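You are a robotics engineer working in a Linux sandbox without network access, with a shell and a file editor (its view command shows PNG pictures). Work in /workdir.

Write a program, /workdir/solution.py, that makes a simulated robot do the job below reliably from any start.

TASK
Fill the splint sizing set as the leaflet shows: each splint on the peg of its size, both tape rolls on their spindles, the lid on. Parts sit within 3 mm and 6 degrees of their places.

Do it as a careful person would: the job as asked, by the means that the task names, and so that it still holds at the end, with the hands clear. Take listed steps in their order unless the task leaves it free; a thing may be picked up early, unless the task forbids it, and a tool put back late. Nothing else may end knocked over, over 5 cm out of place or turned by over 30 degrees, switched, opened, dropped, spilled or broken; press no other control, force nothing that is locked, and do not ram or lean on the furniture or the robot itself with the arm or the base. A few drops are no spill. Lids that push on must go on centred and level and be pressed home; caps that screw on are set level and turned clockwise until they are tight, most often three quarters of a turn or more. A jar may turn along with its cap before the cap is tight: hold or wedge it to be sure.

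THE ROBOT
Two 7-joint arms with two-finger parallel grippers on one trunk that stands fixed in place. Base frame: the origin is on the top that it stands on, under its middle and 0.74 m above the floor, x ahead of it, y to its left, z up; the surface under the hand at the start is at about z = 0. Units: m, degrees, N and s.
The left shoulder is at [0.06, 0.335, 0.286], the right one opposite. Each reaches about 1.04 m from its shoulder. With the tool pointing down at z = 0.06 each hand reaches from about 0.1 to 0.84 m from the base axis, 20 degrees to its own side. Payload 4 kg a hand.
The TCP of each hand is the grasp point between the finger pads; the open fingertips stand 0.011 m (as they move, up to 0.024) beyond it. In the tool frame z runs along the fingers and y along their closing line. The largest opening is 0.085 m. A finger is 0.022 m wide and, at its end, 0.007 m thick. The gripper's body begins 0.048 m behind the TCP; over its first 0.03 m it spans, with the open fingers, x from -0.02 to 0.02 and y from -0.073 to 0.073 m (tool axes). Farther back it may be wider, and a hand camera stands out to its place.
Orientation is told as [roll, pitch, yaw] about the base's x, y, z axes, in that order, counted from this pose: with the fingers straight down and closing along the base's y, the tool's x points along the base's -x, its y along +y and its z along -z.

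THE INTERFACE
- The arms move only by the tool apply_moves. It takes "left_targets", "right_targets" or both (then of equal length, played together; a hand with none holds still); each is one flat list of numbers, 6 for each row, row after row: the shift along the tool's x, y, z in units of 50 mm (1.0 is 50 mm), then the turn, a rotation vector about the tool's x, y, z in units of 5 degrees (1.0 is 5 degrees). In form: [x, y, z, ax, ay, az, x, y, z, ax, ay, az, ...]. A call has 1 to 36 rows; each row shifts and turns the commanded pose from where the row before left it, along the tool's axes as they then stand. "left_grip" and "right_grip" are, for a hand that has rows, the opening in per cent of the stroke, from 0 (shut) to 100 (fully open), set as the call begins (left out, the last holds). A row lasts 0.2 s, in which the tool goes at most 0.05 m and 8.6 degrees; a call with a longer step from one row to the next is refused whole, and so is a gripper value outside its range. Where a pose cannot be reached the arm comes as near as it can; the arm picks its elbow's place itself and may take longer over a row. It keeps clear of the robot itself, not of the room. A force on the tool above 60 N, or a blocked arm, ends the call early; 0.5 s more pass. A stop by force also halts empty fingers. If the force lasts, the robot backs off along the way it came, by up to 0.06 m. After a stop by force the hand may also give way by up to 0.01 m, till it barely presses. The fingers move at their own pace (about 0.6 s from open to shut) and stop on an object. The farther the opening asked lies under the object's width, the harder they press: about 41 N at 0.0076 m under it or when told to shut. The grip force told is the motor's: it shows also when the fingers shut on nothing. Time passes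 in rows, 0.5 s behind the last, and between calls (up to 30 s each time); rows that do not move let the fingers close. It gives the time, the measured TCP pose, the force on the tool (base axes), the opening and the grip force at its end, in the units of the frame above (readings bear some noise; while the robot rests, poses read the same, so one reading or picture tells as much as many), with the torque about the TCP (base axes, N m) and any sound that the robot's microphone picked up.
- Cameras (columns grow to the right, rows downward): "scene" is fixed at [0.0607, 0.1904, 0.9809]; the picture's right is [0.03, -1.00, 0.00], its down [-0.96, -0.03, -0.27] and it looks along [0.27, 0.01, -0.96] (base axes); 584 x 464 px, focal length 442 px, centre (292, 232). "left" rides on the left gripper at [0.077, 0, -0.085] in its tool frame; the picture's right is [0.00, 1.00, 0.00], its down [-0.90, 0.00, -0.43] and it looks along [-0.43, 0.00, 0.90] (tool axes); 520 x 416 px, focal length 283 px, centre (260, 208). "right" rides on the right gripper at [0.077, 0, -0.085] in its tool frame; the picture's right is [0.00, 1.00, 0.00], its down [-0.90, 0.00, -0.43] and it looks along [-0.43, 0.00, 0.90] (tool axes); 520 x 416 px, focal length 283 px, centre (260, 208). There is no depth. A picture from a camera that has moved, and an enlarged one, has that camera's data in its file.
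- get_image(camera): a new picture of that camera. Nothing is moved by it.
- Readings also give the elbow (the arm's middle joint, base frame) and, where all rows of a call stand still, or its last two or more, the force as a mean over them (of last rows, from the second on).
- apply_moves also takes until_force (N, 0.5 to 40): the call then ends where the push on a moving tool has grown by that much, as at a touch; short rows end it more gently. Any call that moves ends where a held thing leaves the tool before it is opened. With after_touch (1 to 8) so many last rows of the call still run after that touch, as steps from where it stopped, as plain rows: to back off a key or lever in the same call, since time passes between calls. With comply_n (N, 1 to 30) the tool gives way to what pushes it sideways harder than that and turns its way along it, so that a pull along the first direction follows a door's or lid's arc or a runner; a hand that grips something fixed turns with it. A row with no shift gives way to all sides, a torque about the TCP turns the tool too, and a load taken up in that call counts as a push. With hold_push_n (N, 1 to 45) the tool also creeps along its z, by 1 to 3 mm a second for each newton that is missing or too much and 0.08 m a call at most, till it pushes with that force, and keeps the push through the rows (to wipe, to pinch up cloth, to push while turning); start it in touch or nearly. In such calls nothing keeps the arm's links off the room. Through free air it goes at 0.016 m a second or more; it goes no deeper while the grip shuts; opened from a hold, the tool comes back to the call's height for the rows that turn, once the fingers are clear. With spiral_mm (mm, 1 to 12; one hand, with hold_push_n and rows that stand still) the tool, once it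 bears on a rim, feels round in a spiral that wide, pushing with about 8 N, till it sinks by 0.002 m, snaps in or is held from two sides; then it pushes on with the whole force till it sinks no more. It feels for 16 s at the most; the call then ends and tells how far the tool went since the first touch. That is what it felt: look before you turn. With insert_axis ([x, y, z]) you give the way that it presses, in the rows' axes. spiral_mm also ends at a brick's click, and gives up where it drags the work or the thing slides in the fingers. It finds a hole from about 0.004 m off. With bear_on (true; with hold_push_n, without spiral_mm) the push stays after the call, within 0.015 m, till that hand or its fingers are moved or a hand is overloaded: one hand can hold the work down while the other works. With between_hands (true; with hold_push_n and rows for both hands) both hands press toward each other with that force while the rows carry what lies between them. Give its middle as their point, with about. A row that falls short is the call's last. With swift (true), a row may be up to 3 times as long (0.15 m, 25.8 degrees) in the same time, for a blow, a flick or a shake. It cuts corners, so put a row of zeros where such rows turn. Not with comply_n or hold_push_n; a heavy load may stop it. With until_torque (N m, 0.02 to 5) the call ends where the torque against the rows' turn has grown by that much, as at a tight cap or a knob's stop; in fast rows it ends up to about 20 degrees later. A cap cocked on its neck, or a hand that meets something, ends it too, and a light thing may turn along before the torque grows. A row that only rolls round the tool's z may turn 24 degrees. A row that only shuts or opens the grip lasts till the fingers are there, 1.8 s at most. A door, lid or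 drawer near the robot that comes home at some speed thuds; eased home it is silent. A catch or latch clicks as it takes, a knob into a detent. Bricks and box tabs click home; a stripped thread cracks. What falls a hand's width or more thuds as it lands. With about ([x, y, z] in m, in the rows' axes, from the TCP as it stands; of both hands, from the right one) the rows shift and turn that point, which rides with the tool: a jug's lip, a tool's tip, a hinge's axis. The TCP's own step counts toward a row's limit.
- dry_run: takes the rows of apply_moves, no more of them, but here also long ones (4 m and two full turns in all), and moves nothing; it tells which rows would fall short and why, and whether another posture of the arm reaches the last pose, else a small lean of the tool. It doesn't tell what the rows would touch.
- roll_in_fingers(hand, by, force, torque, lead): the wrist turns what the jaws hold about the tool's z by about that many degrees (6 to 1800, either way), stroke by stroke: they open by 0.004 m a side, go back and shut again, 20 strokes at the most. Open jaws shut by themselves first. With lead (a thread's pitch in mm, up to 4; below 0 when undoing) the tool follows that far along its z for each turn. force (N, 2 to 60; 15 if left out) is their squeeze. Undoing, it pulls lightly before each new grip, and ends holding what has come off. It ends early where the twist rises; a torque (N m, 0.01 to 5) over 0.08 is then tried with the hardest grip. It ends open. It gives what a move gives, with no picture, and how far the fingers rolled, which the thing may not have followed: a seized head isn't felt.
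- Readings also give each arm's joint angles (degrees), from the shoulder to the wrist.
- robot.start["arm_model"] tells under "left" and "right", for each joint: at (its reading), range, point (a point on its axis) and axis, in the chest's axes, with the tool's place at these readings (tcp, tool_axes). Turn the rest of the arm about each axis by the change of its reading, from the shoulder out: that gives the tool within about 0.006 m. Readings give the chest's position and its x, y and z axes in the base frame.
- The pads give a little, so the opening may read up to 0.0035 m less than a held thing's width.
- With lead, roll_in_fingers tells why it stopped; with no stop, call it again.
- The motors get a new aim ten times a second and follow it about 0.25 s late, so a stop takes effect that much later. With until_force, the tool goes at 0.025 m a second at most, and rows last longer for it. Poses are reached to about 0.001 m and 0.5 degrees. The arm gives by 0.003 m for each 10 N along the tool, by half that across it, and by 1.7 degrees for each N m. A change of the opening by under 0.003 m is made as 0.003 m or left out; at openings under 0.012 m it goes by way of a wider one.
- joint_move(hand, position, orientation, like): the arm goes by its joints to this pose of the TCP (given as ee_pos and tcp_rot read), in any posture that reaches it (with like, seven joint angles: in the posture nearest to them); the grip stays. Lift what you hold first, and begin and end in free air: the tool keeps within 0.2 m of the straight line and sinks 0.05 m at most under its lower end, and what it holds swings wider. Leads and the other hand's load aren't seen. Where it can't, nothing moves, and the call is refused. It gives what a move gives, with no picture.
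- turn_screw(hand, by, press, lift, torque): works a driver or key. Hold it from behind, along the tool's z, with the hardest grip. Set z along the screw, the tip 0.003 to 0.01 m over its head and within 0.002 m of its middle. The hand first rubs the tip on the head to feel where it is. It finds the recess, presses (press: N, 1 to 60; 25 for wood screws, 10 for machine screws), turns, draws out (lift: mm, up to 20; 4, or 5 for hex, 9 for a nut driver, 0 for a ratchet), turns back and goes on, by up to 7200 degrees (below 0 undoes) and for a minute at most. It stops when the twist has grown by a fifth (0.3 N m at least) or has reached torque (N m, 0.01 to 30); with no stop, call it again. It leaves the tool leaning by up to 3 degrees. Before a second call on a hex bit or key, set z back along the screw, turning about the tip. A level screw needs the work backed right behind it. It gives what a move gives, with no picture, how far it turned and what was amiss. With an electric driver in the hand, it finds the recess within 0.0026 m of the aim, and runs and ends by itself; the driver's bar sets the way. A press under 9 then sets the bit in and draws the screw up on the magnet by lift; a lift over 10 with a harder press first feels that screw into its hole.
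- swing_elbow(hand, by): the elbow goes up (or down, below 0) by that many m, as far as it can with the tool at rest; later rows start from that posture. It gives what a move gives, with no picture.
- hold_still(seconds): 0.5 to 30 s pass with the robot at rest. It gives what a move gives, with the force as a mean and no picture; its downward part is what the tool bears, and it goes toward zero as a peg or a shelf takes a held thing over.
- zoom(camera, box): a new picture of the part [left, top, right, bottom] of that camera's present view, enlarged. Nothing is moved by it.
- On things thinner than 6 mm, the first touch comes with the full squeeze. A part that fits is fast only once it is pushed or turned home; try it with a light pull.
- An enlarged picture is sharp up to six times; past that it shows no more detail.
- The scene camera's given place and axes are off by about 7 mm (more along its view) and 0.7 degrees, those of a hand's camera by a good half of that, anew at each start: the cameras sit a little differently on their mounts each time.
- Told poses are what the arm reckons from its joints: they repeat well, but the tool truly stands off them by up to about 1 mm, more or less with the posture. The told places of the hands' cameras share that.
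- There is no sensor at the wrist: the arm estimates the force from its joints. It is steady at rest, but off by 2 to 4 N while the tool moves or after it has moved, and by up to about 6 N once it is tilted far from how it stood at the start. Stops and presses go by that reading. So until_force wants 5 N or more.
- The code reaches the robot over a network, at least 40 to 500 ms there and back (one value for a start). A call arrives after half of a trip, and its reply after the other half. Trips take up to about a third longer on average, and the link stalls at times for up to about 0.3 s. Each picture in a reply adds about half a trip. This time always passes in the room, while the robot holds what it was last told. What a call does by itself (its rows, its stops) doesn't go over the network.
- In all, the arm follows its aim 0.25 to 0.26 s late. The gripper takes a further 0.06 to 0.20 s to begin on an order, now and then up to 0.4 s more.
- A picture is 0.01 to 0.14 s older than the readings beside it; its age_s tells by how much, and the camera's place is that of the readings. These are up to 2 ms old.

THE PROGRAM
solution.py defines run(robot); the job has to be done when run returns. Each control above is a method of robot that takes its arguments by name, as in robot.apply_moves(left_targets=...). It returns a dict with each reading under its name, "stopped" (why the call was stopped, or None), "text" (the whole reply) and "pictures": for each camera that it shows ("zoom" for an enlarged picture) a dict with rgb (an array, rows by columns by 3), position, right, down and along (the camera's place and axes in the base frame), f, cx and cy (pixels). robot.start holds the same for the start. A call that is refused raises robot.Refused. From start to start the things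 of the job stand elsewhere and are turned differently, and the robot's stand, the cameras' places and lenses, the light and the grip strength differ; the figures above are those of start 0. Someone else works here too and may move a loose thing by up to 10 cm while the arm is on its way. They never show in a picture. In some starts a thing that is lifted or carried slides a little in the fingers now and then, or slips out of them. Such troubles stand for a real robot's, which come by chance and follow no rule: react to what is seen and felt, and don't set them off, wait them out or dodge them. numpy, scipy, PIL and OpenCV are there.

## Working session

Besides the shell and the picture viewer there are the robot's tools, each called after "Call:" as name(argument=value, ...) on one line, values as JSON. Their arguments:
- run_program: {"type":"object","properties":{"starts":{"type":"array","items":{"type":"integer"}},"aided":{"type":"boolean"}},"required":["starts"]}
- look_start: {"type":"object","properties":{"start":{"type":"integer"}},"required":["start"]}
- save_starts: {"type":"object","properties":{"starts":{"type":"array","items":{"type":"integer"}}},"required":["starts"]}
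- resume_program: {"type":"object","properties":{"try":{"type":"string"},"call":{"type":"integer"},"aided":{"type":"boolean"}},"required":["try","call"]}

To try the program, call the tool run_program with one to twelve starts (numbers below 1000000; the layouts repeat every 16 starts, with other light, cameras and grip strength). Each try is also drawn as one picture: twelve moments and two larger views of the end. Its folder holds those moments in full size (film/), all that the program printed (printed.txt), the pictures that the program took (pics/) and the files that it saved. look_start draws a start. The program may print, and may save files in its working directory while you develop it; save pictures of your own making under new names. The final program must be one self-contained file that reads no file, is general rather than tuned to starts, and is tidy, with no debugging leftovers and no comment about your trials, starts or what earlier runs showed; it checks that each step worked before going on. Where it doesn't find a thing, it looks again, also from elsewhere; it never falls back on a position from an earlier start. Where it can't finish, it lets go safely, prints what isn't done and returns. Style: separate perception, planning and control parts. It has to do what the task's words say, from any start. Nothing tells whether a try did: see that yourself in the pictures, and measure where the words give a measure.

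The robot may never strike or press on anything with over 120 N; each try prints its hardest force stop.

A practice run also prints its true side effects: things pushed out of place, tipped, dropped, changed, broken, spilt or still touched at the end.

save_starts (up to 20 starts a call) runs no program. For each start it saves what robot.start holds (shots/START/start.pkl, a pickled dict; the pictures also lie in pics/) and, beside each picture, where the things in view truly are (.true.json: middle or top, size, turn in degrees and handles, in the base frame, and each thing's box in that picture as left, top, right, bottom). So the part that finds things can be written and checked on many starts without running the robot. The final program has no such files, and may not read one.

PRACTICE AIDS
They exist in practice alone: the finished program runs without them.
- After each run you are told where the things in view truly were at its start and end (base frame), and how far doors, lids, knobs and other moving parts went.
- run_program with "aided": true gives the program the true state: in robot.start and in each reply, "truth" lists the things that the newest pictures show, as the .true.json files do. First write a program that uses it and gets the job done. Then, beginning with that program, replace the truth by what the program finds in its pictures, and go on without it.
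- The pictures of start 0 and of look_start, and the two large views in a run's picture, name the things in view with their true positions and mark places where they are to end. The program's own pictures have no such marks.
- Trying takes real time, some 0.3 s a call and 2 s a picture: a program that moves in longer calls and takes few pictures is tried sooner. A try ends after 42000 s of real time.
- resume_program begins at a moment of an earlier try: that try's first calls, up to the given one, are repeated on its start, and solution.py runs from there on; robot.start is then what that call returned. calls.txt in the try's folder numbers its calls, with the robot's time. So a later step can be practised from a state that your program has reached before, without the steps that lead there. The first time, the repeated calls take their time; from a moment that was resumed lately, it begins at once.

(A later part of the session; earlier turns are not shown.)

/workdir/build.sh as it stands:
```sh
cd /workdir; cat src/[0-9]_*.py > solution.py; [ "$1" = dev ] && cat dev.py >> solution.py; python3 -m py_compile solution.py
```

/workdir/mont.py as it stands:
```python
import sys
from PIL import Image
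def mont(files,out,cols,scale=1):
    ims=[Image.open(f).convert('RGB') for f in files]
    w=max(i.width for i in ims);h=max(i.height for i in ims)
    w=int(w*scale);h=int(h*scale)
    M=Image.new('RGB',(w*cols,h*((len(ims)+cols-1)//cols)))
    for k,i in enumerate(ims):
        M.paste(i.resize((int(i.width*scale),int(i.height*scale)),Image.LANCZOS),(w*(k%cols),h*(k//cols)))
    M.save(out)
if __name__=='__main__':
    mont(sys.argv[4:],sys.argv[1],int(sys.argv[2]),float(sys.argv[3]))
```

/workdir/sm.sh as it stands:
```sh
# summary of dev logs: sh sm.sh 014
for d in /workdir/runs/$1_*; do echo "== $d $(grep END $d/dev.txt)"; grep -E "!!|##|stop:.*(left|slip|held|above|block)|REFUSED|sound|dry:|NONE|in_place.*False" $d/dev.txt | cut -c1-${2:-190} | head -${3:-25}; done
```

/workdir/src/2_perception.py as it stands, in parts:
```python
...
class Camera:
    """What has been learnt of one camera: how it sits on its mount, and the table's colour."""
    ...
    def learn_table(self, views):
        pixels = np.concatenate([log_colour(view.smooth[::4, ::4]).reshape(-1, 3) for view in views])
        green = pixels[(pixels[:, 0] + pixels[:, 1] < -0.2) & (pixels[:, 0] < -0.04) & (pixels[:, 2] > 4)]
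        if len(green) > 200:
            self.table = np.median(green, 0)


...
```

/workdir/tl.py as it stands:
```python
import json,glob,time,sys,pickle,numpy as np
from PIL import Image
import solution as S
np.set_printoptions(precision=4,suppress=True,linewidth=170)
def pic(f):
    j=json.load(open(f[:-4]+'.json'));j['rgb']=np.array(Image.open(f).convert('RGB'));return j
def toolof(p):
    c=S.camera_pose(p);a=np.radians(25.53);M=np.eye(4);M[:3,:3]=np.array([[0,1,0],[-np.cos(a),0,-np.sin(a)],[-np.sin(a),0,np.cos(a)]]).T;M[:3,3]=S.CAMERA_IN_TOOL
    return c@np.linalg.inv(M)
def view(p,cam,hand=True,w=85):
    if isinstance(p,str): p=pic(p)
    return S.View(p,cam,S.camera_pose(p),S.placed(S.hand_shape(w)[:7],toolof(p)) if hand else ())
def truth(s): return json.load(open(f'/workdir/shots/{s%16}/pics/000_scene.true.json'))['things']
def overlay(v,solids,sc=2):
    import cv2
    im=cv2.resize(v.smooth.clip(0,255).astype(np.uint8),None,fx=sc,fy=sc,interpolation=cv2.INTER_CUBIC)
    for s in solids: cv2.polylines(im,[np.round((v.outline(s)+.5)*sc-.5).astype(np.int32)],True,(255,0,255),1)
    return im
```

```bash
cd /workdir; sh sm.sh 014 200 14; grep -n -B6 -A14 "left the tool" runs/014_start3/dev.txt | grep -v "^--" | cut -c1-190 | head -90
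```

```text
== /workdir/runs/014_start2 [486s c436] END cpu 21
[331s c283]   !! transfer the yellow splint (size 2) is not where it was
[382s c328]   !! transfer the white splint (size 1) is not where it was
== /workdir/runs/014_start3 [594s c509] END cpu 23
[335s c259]   stop: apply_moves stopped in row 5 (left hand): the held thing left the tool; the commanded pose is now the measured one
[335s c259]   !! transfer the left arm was stopped (stopped in row 5 (left hand): the held thing left the tool; the commanded pose is now the measured one)
[364s c286] in_place yellow splint (size 2) False [-0.1  0.2  0.3] y-7.9 t0.0
[540s c425]   stop: apply_moves stopped in row 2 (right hand): the held thing left the tool; the commanded pose is now the measured one
[540s c425]   !! transfer the right arm was stopped (stopped in row 2 (right hand): the held thing left the tool; the commanded pose is now the measured one)
[540s c426] ## TRUTH moved black [261. -59.  49.] (-42.0, 0) -> [261. -58.  49.] -45.0 0
[540s c426] ## TRUTH moved tape1 [302. -98.  35.] (-103.0, 0) -> [301. -98.  35.] -101.0 0
[551s c440]   !! transfer the lid is not where it was
[557s c449]   !! transfer the fingers met something at the lid
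[568s c462]   !! transfer the fingers met something at the lid
[571s c468]   !! transfer the lid is not where it was
[573s c474]   !! transfer the lid is not where it was
[576s c480]   !! transfer the lid is not where it was
[582s c489]   !! transfer the fingers met something at the lid
167-[323s c248] transfer == yellow splint (size 2) left yaw 109 lean 0 spin 0 goal [153.9 -38.3  22. ] y-42.5 t0.0
168-[326s c250] drive left [ 328. -311.  123.] y109 l0 roll 3 elb 11
169-[326s c252] fit_resting yellow [ 327.4 -310.3    0. ] y66.7 t0.0 sup 0.93 seen 1.00 | true-est [ 0.6 -0.7  0.4] y-1 tilt 0/0
170-[331s c255] feel_towards short -0.3 err[-0.3 -0.5 -0.3]
171-[332s c256] set_opening 15.7 -> 19.6 F 16.2
172-[332s c258] fit_held yellow d[ 0.3 -0.   0.2] rot[-0.1 -0.5  0. ] sup 0.92 seen 0.54 col 0.97 | true-est [-0.1 -0.6  0.4] y-1 tilt 0/0
173:[335s c259]   stop: apply_moves stopped in row 5 (left hand): the held thing left the tool; the commanded pose is now the measured one
174:[335s c259]   !! transfer the left arm was stopped (stopped in row 5 (left hand): the held thing left the tool; the commanded pose is now the measured one)
175-[336s c262] fit_resting yellow [ 324.1 -313.4    0. ] y-0.0 t0.0 sup 0.91 seen 1.00 | true-est [-0.1 -0.6  0.4] y65 tilt 0/0
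176-[336s c262] best_spin 66.4 max 13.3
177-[336s c262] transfer == yellow splint (size 2) left yaw 102 lean 0 spin 0 goal [153.9 -38.3  22. ] y-42.5 t0.0
178-[338s c264] drive left [ 324. -313.  123.] y102 l0 roll 9 elb 12
179-[338s c266] fit_resting yellow [ 324.1 -313.4    0. ] y66.4 t0.0 sup 0.97 seen 1.00 | true-est [-0.1 -0.6  0.4] y-1 tilt 0/0
180-[344s c269] feel_towards short 0.5 err[-0.3 -0.3  0.5]
181-[345s c270] set_opening 15.7 -> 20.0 F 21.0
182-[345s c272] fit_held yellow d[0.  0.  0.4] rot[-0.  -0.7 -0. ] sup 0.94 seen 0.56 col 0.97 | true-est [ 0.3 -0.5  0.4] y-1 tilt 0/0
183-[352s c276] untwist from [-51.   27.8 -33.8 112.4  20.9  46.3  90.1] rise 0.00
184-[354s c277] turn_joints left -> [-74.4  23.6  -1.6 113.3   0.7  43.7 110.5] want [-75.7  23.4   0.  113.5  -0.2  43.5 111.1] err[-0.5  0.3  0. ]
185-[354s c277] drive left [154. -38. 133.] y-7 l0 roll 110 elb 9 w 19.6 F 18.6
186-[354s c279] fit_held yellow d[-0.7  0.   1.1] rot[-0.1  0.3  0. ] sup 0.82 seen 0.56 col 0.92 | true-est [0.1 0.2 0.2] y-9 tilt 1/0
187-[354s c279] fit_stand [214.1 -55.5   0. ] y-42.5 t0.0 sup 0.00 seen 0.00
188-[361s c282] feel_towards short 1.4 err[0.4 0.3 1.4]
271-[527s c413] transfer == lid right yaw -45 lean 0 spin 180 goal [213.1 -56.2  14. ] y137.6 t0.0
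272-[531s c415] drive right [331.  42. 183.] y-45 l0 roll -73 elb 42
273-[531s c417] fit_lid [331.5  41.8  -0.4] y134.7 t0.0 sup 1.00 seen 1.00 | true-est [0.5 0.2 0.9] y179 tilt 0/0
274-[536s c420] feel_towards short 0.4 err[-0.1 -0.6  0.4]
275-[537s c421] set_opening 11.5 -> 16.0 F 20.4
276-[537s c423] fit_held navy d[ 0.2 -0.1  0. ] rot[-0.1 -1.1 -0.1] sup 1.00 seen 0.58 col 0.81 | true-est [-0.3  0.4  0.9] y179 tilt 0/0
277:[540s c425]   stop: apply_moves stopped in row 2 (right hand): the held thing left the tool; the commanded pose is now the measured one
278:[540s c425]   !! transfer the right arm was stopped (stopped in row 2 (right hand): the held thing left the tool; the commanded pose is now the measured one)
279-[540s c426] ## TRUTH moved black [261. -59.  49.] (-42.0, 0) -> [261. -58.  49.] -45.0 0
280-[540s c426] ## TRUTH moved tape1 [302. -98.  35.] (-103.0, 0) -> [301. -98.  35.] -101.0 0
281-[540s c427] fit_lid [332.5  41.8  -0. ] y-1.4 t0.0 sup 0.11 seen 1.00 | true-est [-11.5  -9.8  20.5] y-60 tilt 22/0
282-[545s c429] drive right [339.  43. 259.] y-165 l6 roll 39 elb 11
283-[545s c431] fit_lid [333.7  41.    0. ] y1.1 t0.0 sup 0.13 seen 1.00 | true-est [-12.7  -9.   20.5] y-62 tilt 22/0
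284-[548s c434] drive right [337.  42. 259.] y-165 l6 roll 39 elb 11
285-[548s c436] fit_lid [328.4  34.7  -0. ] y119.7 t0.0 sup 0.60 seen 1.00 | true-est [-7.4 -2.7 20.5] y179 tilt 22/0
286-[548s c436] transfer == lid right yaw 120 lean 0 spin 180 goal [213.1 -56.2  14. ] y137.6 t0.0
287-[551s c438] drive right [328.  35. 183.] y120 l0 roll 102 elb 52
288-[551s c440] fit_lid [327.4  40.9  -0. ] y119.5 t0.0 sup 0.47 seen 1.00 | true-est [-6.4 -8.9 20.5] y180 tilt 22/0
289-[551s c440]   !! transfer the lid is not where it was
290-[551s c442] fit_lid [327.4  40.7  -0. ] y119.5 t0.0 sup 0.46 seen 1.00 | true-est [-6.4 -8.7 20.5] y179 tilt 22/0
291-[551s c442] transfer == lid right yaw 120 lean 0 spin 180 goal [213.1 -56.2  14. ] y137.6 t0.0
292-[554s c444] drive right [327.  41. 183.] y120 l0 roll 102 elb 52
```

View /workdir/runs/014_start3/film.png

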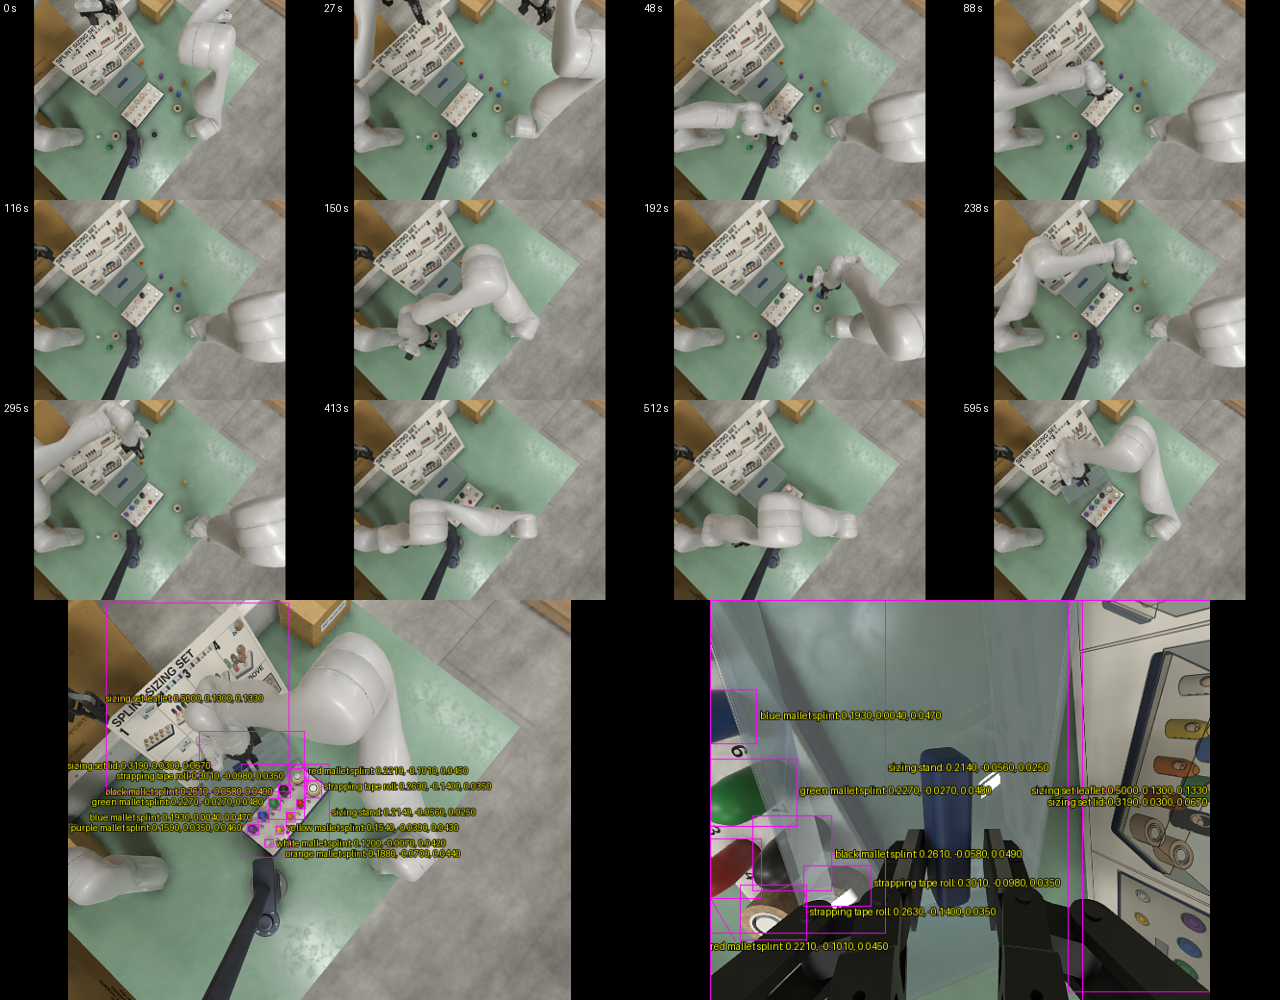

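```bash
cd /workdir && grep -B7 -A2 "not where it was" runs/014_start2/dev.txt | cut -c1-170; grep -h "fit_on_post\|in_place" runs/014_start*/dev.txt | cut -c1-140 | head -60 | awk '/fit_on/{printf "%s ", $0; next}{print $(NF-1)}' | cut -c12-220; grep -c untwist runs/014_start*/dev.txt; grep -h "seen 0.[012]" runs/014_start*/dev.txt | cut -c1-120
```

```text
[319s c273] fit_held yellow d[-0.7 -0.1  0.9] rot[ 0.  -0.4 -0. ] sup 1.00 seen 0.57 col 0.88 | true-est [-0.9  0.5  0.5] y-0 tilt 0/0
[325s c276] feel_towards short 1.9 err[-0.4  0.3  1.9]
[326s c277] set_opening 31.2 -> 31.2 F 0.1
[328s c280] fit_resting yellow [-31.6 170.5   0. ] y120.0 t0.0 sup 0.99 seen 1.00 | true-est [ 0.6 -0.5  0.4] y-1 tilt 0/0
[328s c280] best_spin 118.8 max 16.8
[328s c280] transfer == yellow splint (size 2) right yaw -115 lean 0 spin 0 goal [268.5 238.9  22. ] y-0.1 t0.0
[331s c282] drive right [-32. 171. 123.] y-115 l0 roll 41 elb 31
[331s c283]   !! transfer the yellow splint (size 2) is not where it was
[339s c288] untwist from [ 69.   38.9  27.3  88.3   1.6  56.1 -90.1] rise 0.00
[341s c289] turn_joints right -> [  83.1   35.6    3.6   89.1   18.8   58.3 -104.3] want [  85.6   35.5    0.    89.2   21.1   58.6 -106.1] err[ 0.3 -0.5  0.1]
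--
[369s c319] in_place yellow splint (size 2) True [ 0.1 -0.1 -0.5] y1.7 t0.0
[372s c321] drive right [492. 330. 144.] y-150 l30 roll 38 elb 16
[372s c323] fit_resting white [545.5 360.8   0. ] y0.0 t0.0 sup 1.00 seen 1.00 | true-est [-0.5  0.2  0.5] y2 tilt 0/0
[372s c323] best_spin 1.7 max 7.6
[372s c323] transfer == white splint (size 1) left yaw 152 lean -16 spin 0 goal [222.9 238.3  22. ] y0.2 t0.0
[377s c325] drive right [ 355. -278.  396.] y-170 l0 roll 1 elb 9
[382s c327] drive left [571. 347. 125.] y152 l-16 roll 12 elb 69
[382s c328]   !! transfer the white splint (size 1) is not where it was
[382s c330] fit_resting white [544.8 361.6   0. ] y1.7 t0.0 sup 0.75 seen 1.00 | true-est [ 0.2 -0.6  0.5] y0 tilt 0/0
[382s c330] best_spin 0.6 max 15.8
it_on_post black d[ 0.   0.1 -1.4] sup 0.91 seen 1.00 col 0.84 | true-est [0.6 0.1 1.2] y1 tilt 0/0 y-0.2
 fit_on_post green d[ 0.1 -0.4 -0.2] sup 0.64 seen 0.91 col 0.76 | true-est [ 0.6 -0.2  0.1] y-0 tilt 0/0 y-0.9
 fit_on_post blue d[-0.  -0.1 -0.9] sup 0.93 seen 1.00 col 0.69 | true-est [ 0.8 -0.6  0.9] y-0 tilt 0/0 y-0.6
 fit_on_post purple d[ 0.5  0.5 -1.4] sup 0.95 seen 1.00 col 0.75 | true-est [-0.7  0.1  1.5] y-0 tilt 0/0 y-0.9
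 fit_on_post red d[ 0.1 -0.2  0.4] sup 0.59 seen 1.00 col 0.85 | true-est [-0.1 -0.3 -0.2] y-0 tilt 0/0 [251s c216] fit_on_post red d[ 0.3  0.1 -2. ] sup 0.89 seen 1.00 col 0.78 | true-est [-0.1 -1.   2.2] y-0
 fit_on_post orange d[ 0.   0.  -1.2] sup 0.93 seen 1.00 col 0.77 | true-est [ 0.5 -0.8  1.5] y0 tilt 0/0 y-0.3
 fit_on_post yellow d[ 0.1 -0.1 -0.5] sup 0.92 seen 1.00 col 0.79 | true-est [ 1.  -0.4  0.9] y1 tilt 0/0 y1.7
 fit_on_post white d[-0.3 -0.5  0.1] sup 0.79 seen 1.00 col 0.93 | true-est [ 0.4 -0.   0.3] y1 tilt 0/0 y0.4
 fit_on_post tape d[-0.2 -0.1  0.6] sup 1.00 seen 1.00 col 0.99 | true-est [ 0.1 -0.1 -0.1] y-13 tilt 0/0 y41.9
 fit_on_post tape d[ 0.5  0.6 -0.8] sup 0.89 seen 1.00 col 0.99 | true-est [ 1.2 -0.6  1.3] y63 tilt 0/0 y-11.9

it_on_post black d[ 0.  -0.5 -1.3] sup 0.92 seen 1.00 col 0.88 | true-est [ 0.6 -0.3  1.2] y0 tilt 0/0 [102s c71] fit_on_post black d[ 0.5 -0.3 -0.7] sup 0.86 seen 1.00 col 0.67 | true-est [-0.2 -0.1  0.6] y0 
 fit_on_post green d[-0.  -0.2  0.2] sup 0.84 seen 1.00 col 0.82 | true-est [ 0.3 -0.2 -0.3] y-1 tilt 0/0 [188s c132] fit_on_post green d[-0.3 -0.1  0.1] sup 0.80 seen 1.00 col 0.77 | true-est [ 0.4 -0.3 -0.2]
 fit_on_post blue d[ 0.5 -0.  -0.5] sup 0.81 seen 1.00 col 0.64 | true-est [-0.1 -0.1  0.5] y-2 tilt 0/0 y-1.9
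 fit_on_post purple d[-0.2 -0.2  0.5] sup 0.75 seen 1.00 col 0.81 | true-est [-0.5  0.4 -0.3] y1 tilt 0/0 y0.8
 fit_on_post red d[ 0.2 -0.1 -1.3] sup 0.96 seen 1.00 col 0.78 | true-est [-0.8 -0.3  1.5] y0 tilt 0/0 y0.4
 fit_on_post orange d[ 0.5 -0.1 -0.7] sup 0.92 seen 1.00 col 0.76 | true-est [-0.3 -0.5  1. ] y-0 tilt 0/0 y-0.2
 fit_on_post yellow d[0.  0.2 0.3] sup 0.84 seen 1.00 col 0.77 | true-est [0.1 0.1 0. ] y-8 tilt 0/0 y-7.9
 fit_on_post yellow d[ 0.2  0.4 -0.5] sup 0.88 seen 1.00 col 0.78 | true-est [-0.1  0.5  0.8] y-1 tilt 0/0 [386s c309] fit_on_post yellow d[ 0.1  0.3 -0.2] sup 0.86 seen 1.00 col 0.79 | true-est [ 0.  -0.4  0.
 fit_on_post white d[ 0.1  0.2 -1.4] sup 0.87 seen 1.00 col 0.99 | true-est [-0.2  0.4  1.8] y-0 tilt 0/0 y0.1
 fit_on_post tape d[ 0.   0.  -0.6] sup 1.00 seen 1.00 col 0.99 | true-est [ 0.5 -0.2  1.1] y-127 tilt 0/0 y66.0
 fit_on_post tape d[-0.   0.  -0.3] sup 0.99 seen 1.00 col 1.00 | true-est [0.8 0.3 0.8] y-106 tilt 0/0 y18.1
runs/014_start2/dev.txt:14
runs/014_start3/dev.txt:15
[354s c279] fit_stand [214.1 -55.5   0. ] y-42.5 t0.0 sup 0.00 seen 0.00
[364s c285] fit_stand [214.1 -55.5   0. ] y-42.5 t0.0 sup 0.00 seen 0.00
[377s c302] fit_stand [214.1 -56.    0. ] y-42.4 t0.0 sup 0.00 seen 0.00
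[386s c308] fit_stand [214.1 -56.    0. ] y-42.4 t0.0 sup 0.00 seen 0.00
```

```bash
cd /workdir && ls runs/014_start3/pics | grep png | tail -62 | tr '\n' ' '; sed -n 415,440p runs/014_start3/calls.txt
```

```text
410_zoom.png 416_left.png 417_zoom.png 422_left.png 423_zoom.png 431_right.png 432_zoom.png 437_right.png 438_zoom.png 444_right.png 445_zoom.png 451_right.png 452_zoom.png 455_right.png 456_zoom.png 459_right.png 460_zoom.png 465_right.png 466_zoom.png 470_right.png 471_zoom.png 474_right.png 475_zoom.png 476_scene.png 479_right.png 480_zoom.png 483_right.png 484_zoom.png 485_right.png 486_zoom.png 489_right.png 490_zoom.png 494_right.png 495_zoom.png 498_right.png 499_zoom.png 502_right.png 503_zoom.png 507_right.png 508_zoom.png 511_right.png 512_zoom.png 513_right.png 514_zoom.png 517_right.png 518_zoom.png 519_right.png 520_zoom.png 524_right.png 525_zoom.png 526_right.png 527_zoom.png 530_right.png 531_zoom.png 536_right.png 537_zoom.png 540_right.png 541_zoom.png 546_right.png 547_zoom.png 550_right.png 551_zoom.png 415 530.8 s apply_moves
416 531.0 s get_image
417 531.2 s zoom
418 531.5 s dry_run
419 532.6 s apply_moves
420 535.7 s apply_moves
421 536.9 s apply_moves
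422 537.1 s get_image
423 537.3 s zoom
424 539.1 s apply_moves
425 540.5 s apply_moves
426 540.6 s get_image
427 540.9 s zoom
428 541.2 s dry_run
429 545.3 s apply_moves
430 545.5 s get_image
431 545.7 s zoom
432 546.0 s get_image
433 546.4 s dry_run
434 547.5 s apply_moves
435 547.6 s get_image
436 547.9 s zoom
437 548.2 s dry_run
438 551.1 s apply_moves
439 551.3 s get_image
440 551.5 s zoom
```

```bash
cd /workdir && p=runs/014_start3/pics; python3 mont.py v/a.png 3 0.8 $p/459_right.png $p/465_right.png $p/470_right.png $p/471_zoom.png $p/474_right.png $p/476_scene.png; python3 - <<'E'
import glob,json,numpy as np
from tl import *
for f in sorted(glob.glob('runs/014_start2/pics/*_right.png')+glob.glob('runs/014_start2/pics/*_left.png')):
    t=toolof(pic(f))
    if np.linalg.norm(t[:3,3]-(-.032,.171,.123))<.004 or np.linalg.norm(t[:3,3]-(.571,.347,.125))<.004: print(f)
E
```

```text
runs/014_start2/pics/318_right.png
runs/014_start2/pics/319_right.png
runs/014_start2/pics/334_right.png
runs/014_start2/pics/366_left.png
runs/014_start2/pics/367_left.png
runs/014_start2/pics/371_left.png
```

View /workdir/v/a.png

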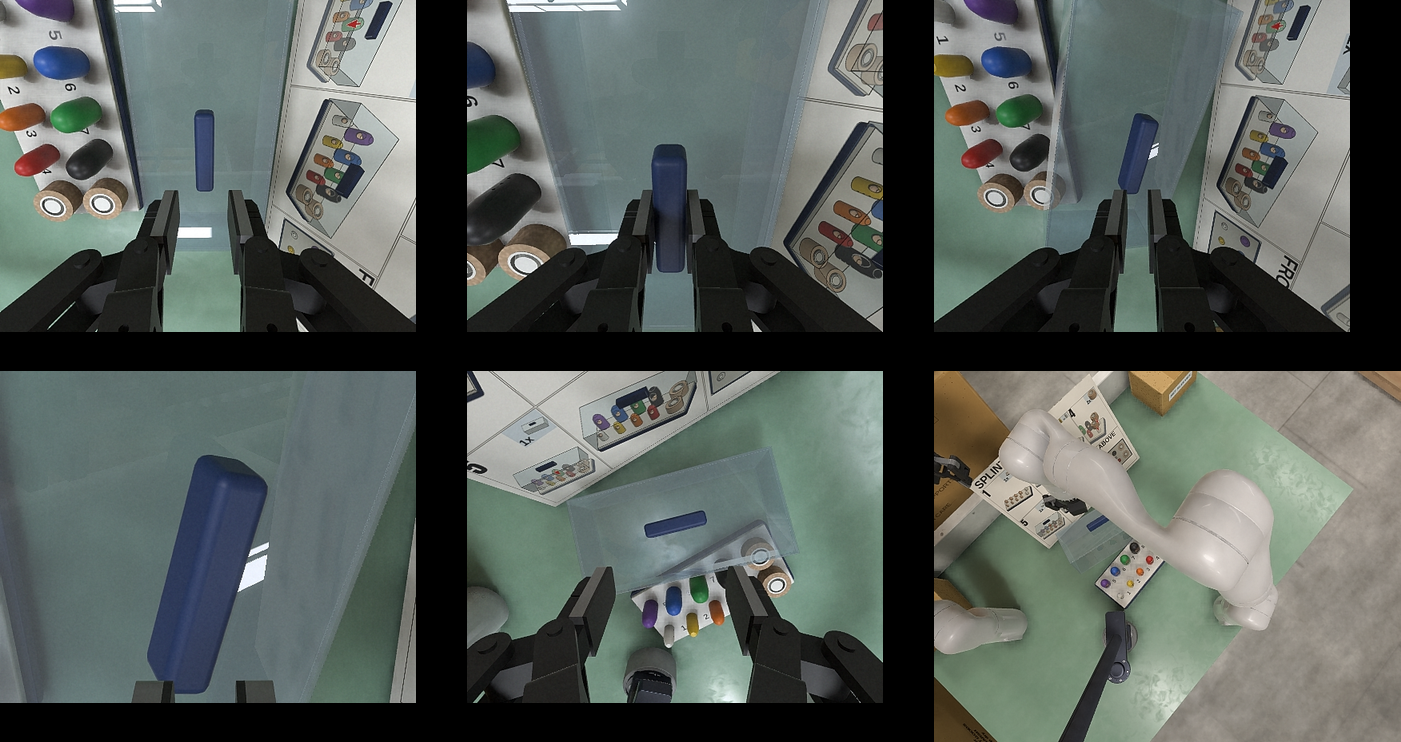

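```bash
cd /workdir && p=runs/014_start2/pics; python3 mont.py v/a.png 2 1 $p/318_right.png $p/366_left.png
```

```text
(no output)
```

View /workdir/v/a.png

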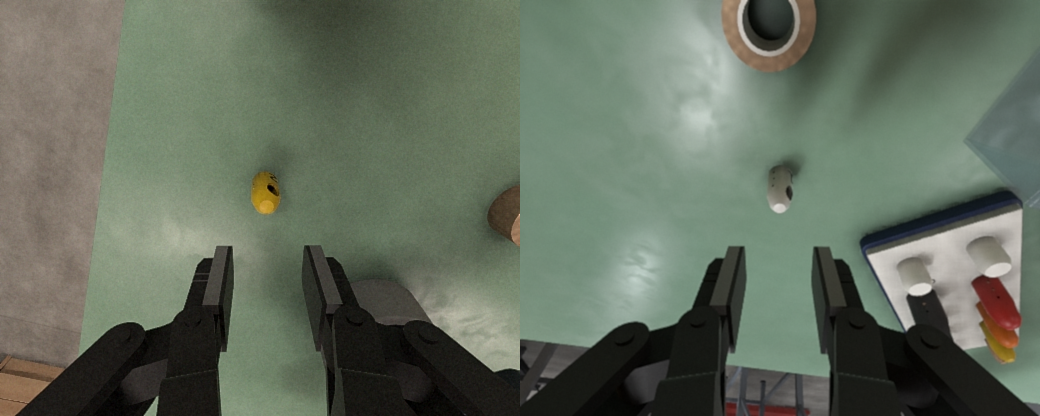

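```bash
cd /workdir && sh build.sh && python3 - <<'E'
from tl import *
import glob
cam=S.Camera()
vs=[view(f,cam) for f in sorted(glob.glob('runs/014_start2/pics/*_left.png'))[1:5]]
cam.learn_table(vs); print(cam.table)
v=view('runs/014_start2/pics/366_left.png',cam,w=30)
h,s,l=v.tint
np.set_printoptions(precision=2)
for r in range(168,212,6): print(r,s[r,251:270:3],l[r,251:270:3],h[r,260].round())
print(s[150,230],l[150,230],h[150,230])
E
```

```text
[-0.1872 -0.1406  5.0116]
168 [0.19 0.2  0.17 0.16 0.13 0.13 0.17] [-0.49 -0.85 -0.81 -0.72 -0.71 -0.76 -0.76] -106.0
174 [0.18 0.18 0.18 0.16 0.15 0.13 0.12] [-0.6  -0.59 -0.57 -0.52 -0.5  -0.55 -0.59] -103.0
180 [0.16 0.16 0.16 0.15 0.13 0.13 0.13] [-0.47 -0.5  -0.47 -0.45 -0.43 -0.44 -0.41] -98.0
186 [0.13 0.13 0.14 0.14 0.13 0.12 0.12] [-0.41 -0.4  -0.4  -0.36 -0.34 -0.46 -0.68] -93.0
192 [0.09 0.09 0.11 0.11 0.11 0.13 0.09] [-0.19 -0.23 -0.28 -0.3  -0.29 -0.9  -1.26] -84.0
198 [0.06 0.07 0.08 0.09 0.09 0.07 0.09] [-0.06 -0.11 -0.17 -0.2  -0.19 -0.15 -0.72] -76.0
204 [0.03 0.02 0.01 0.02 0.03 0.03 0.09] [ 0.11  0.11  0.27  0.24  0.1  -0.02 -0.03] -41.0
210 [0.17 0.04 0.   0.01 0.02 0.12 0.21] [ 0.    0.26  0.32  0.31  0.28  0.06 -0.03] 1.0
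0.18082387527692623 -0.03516817 -148.03628349972962
```

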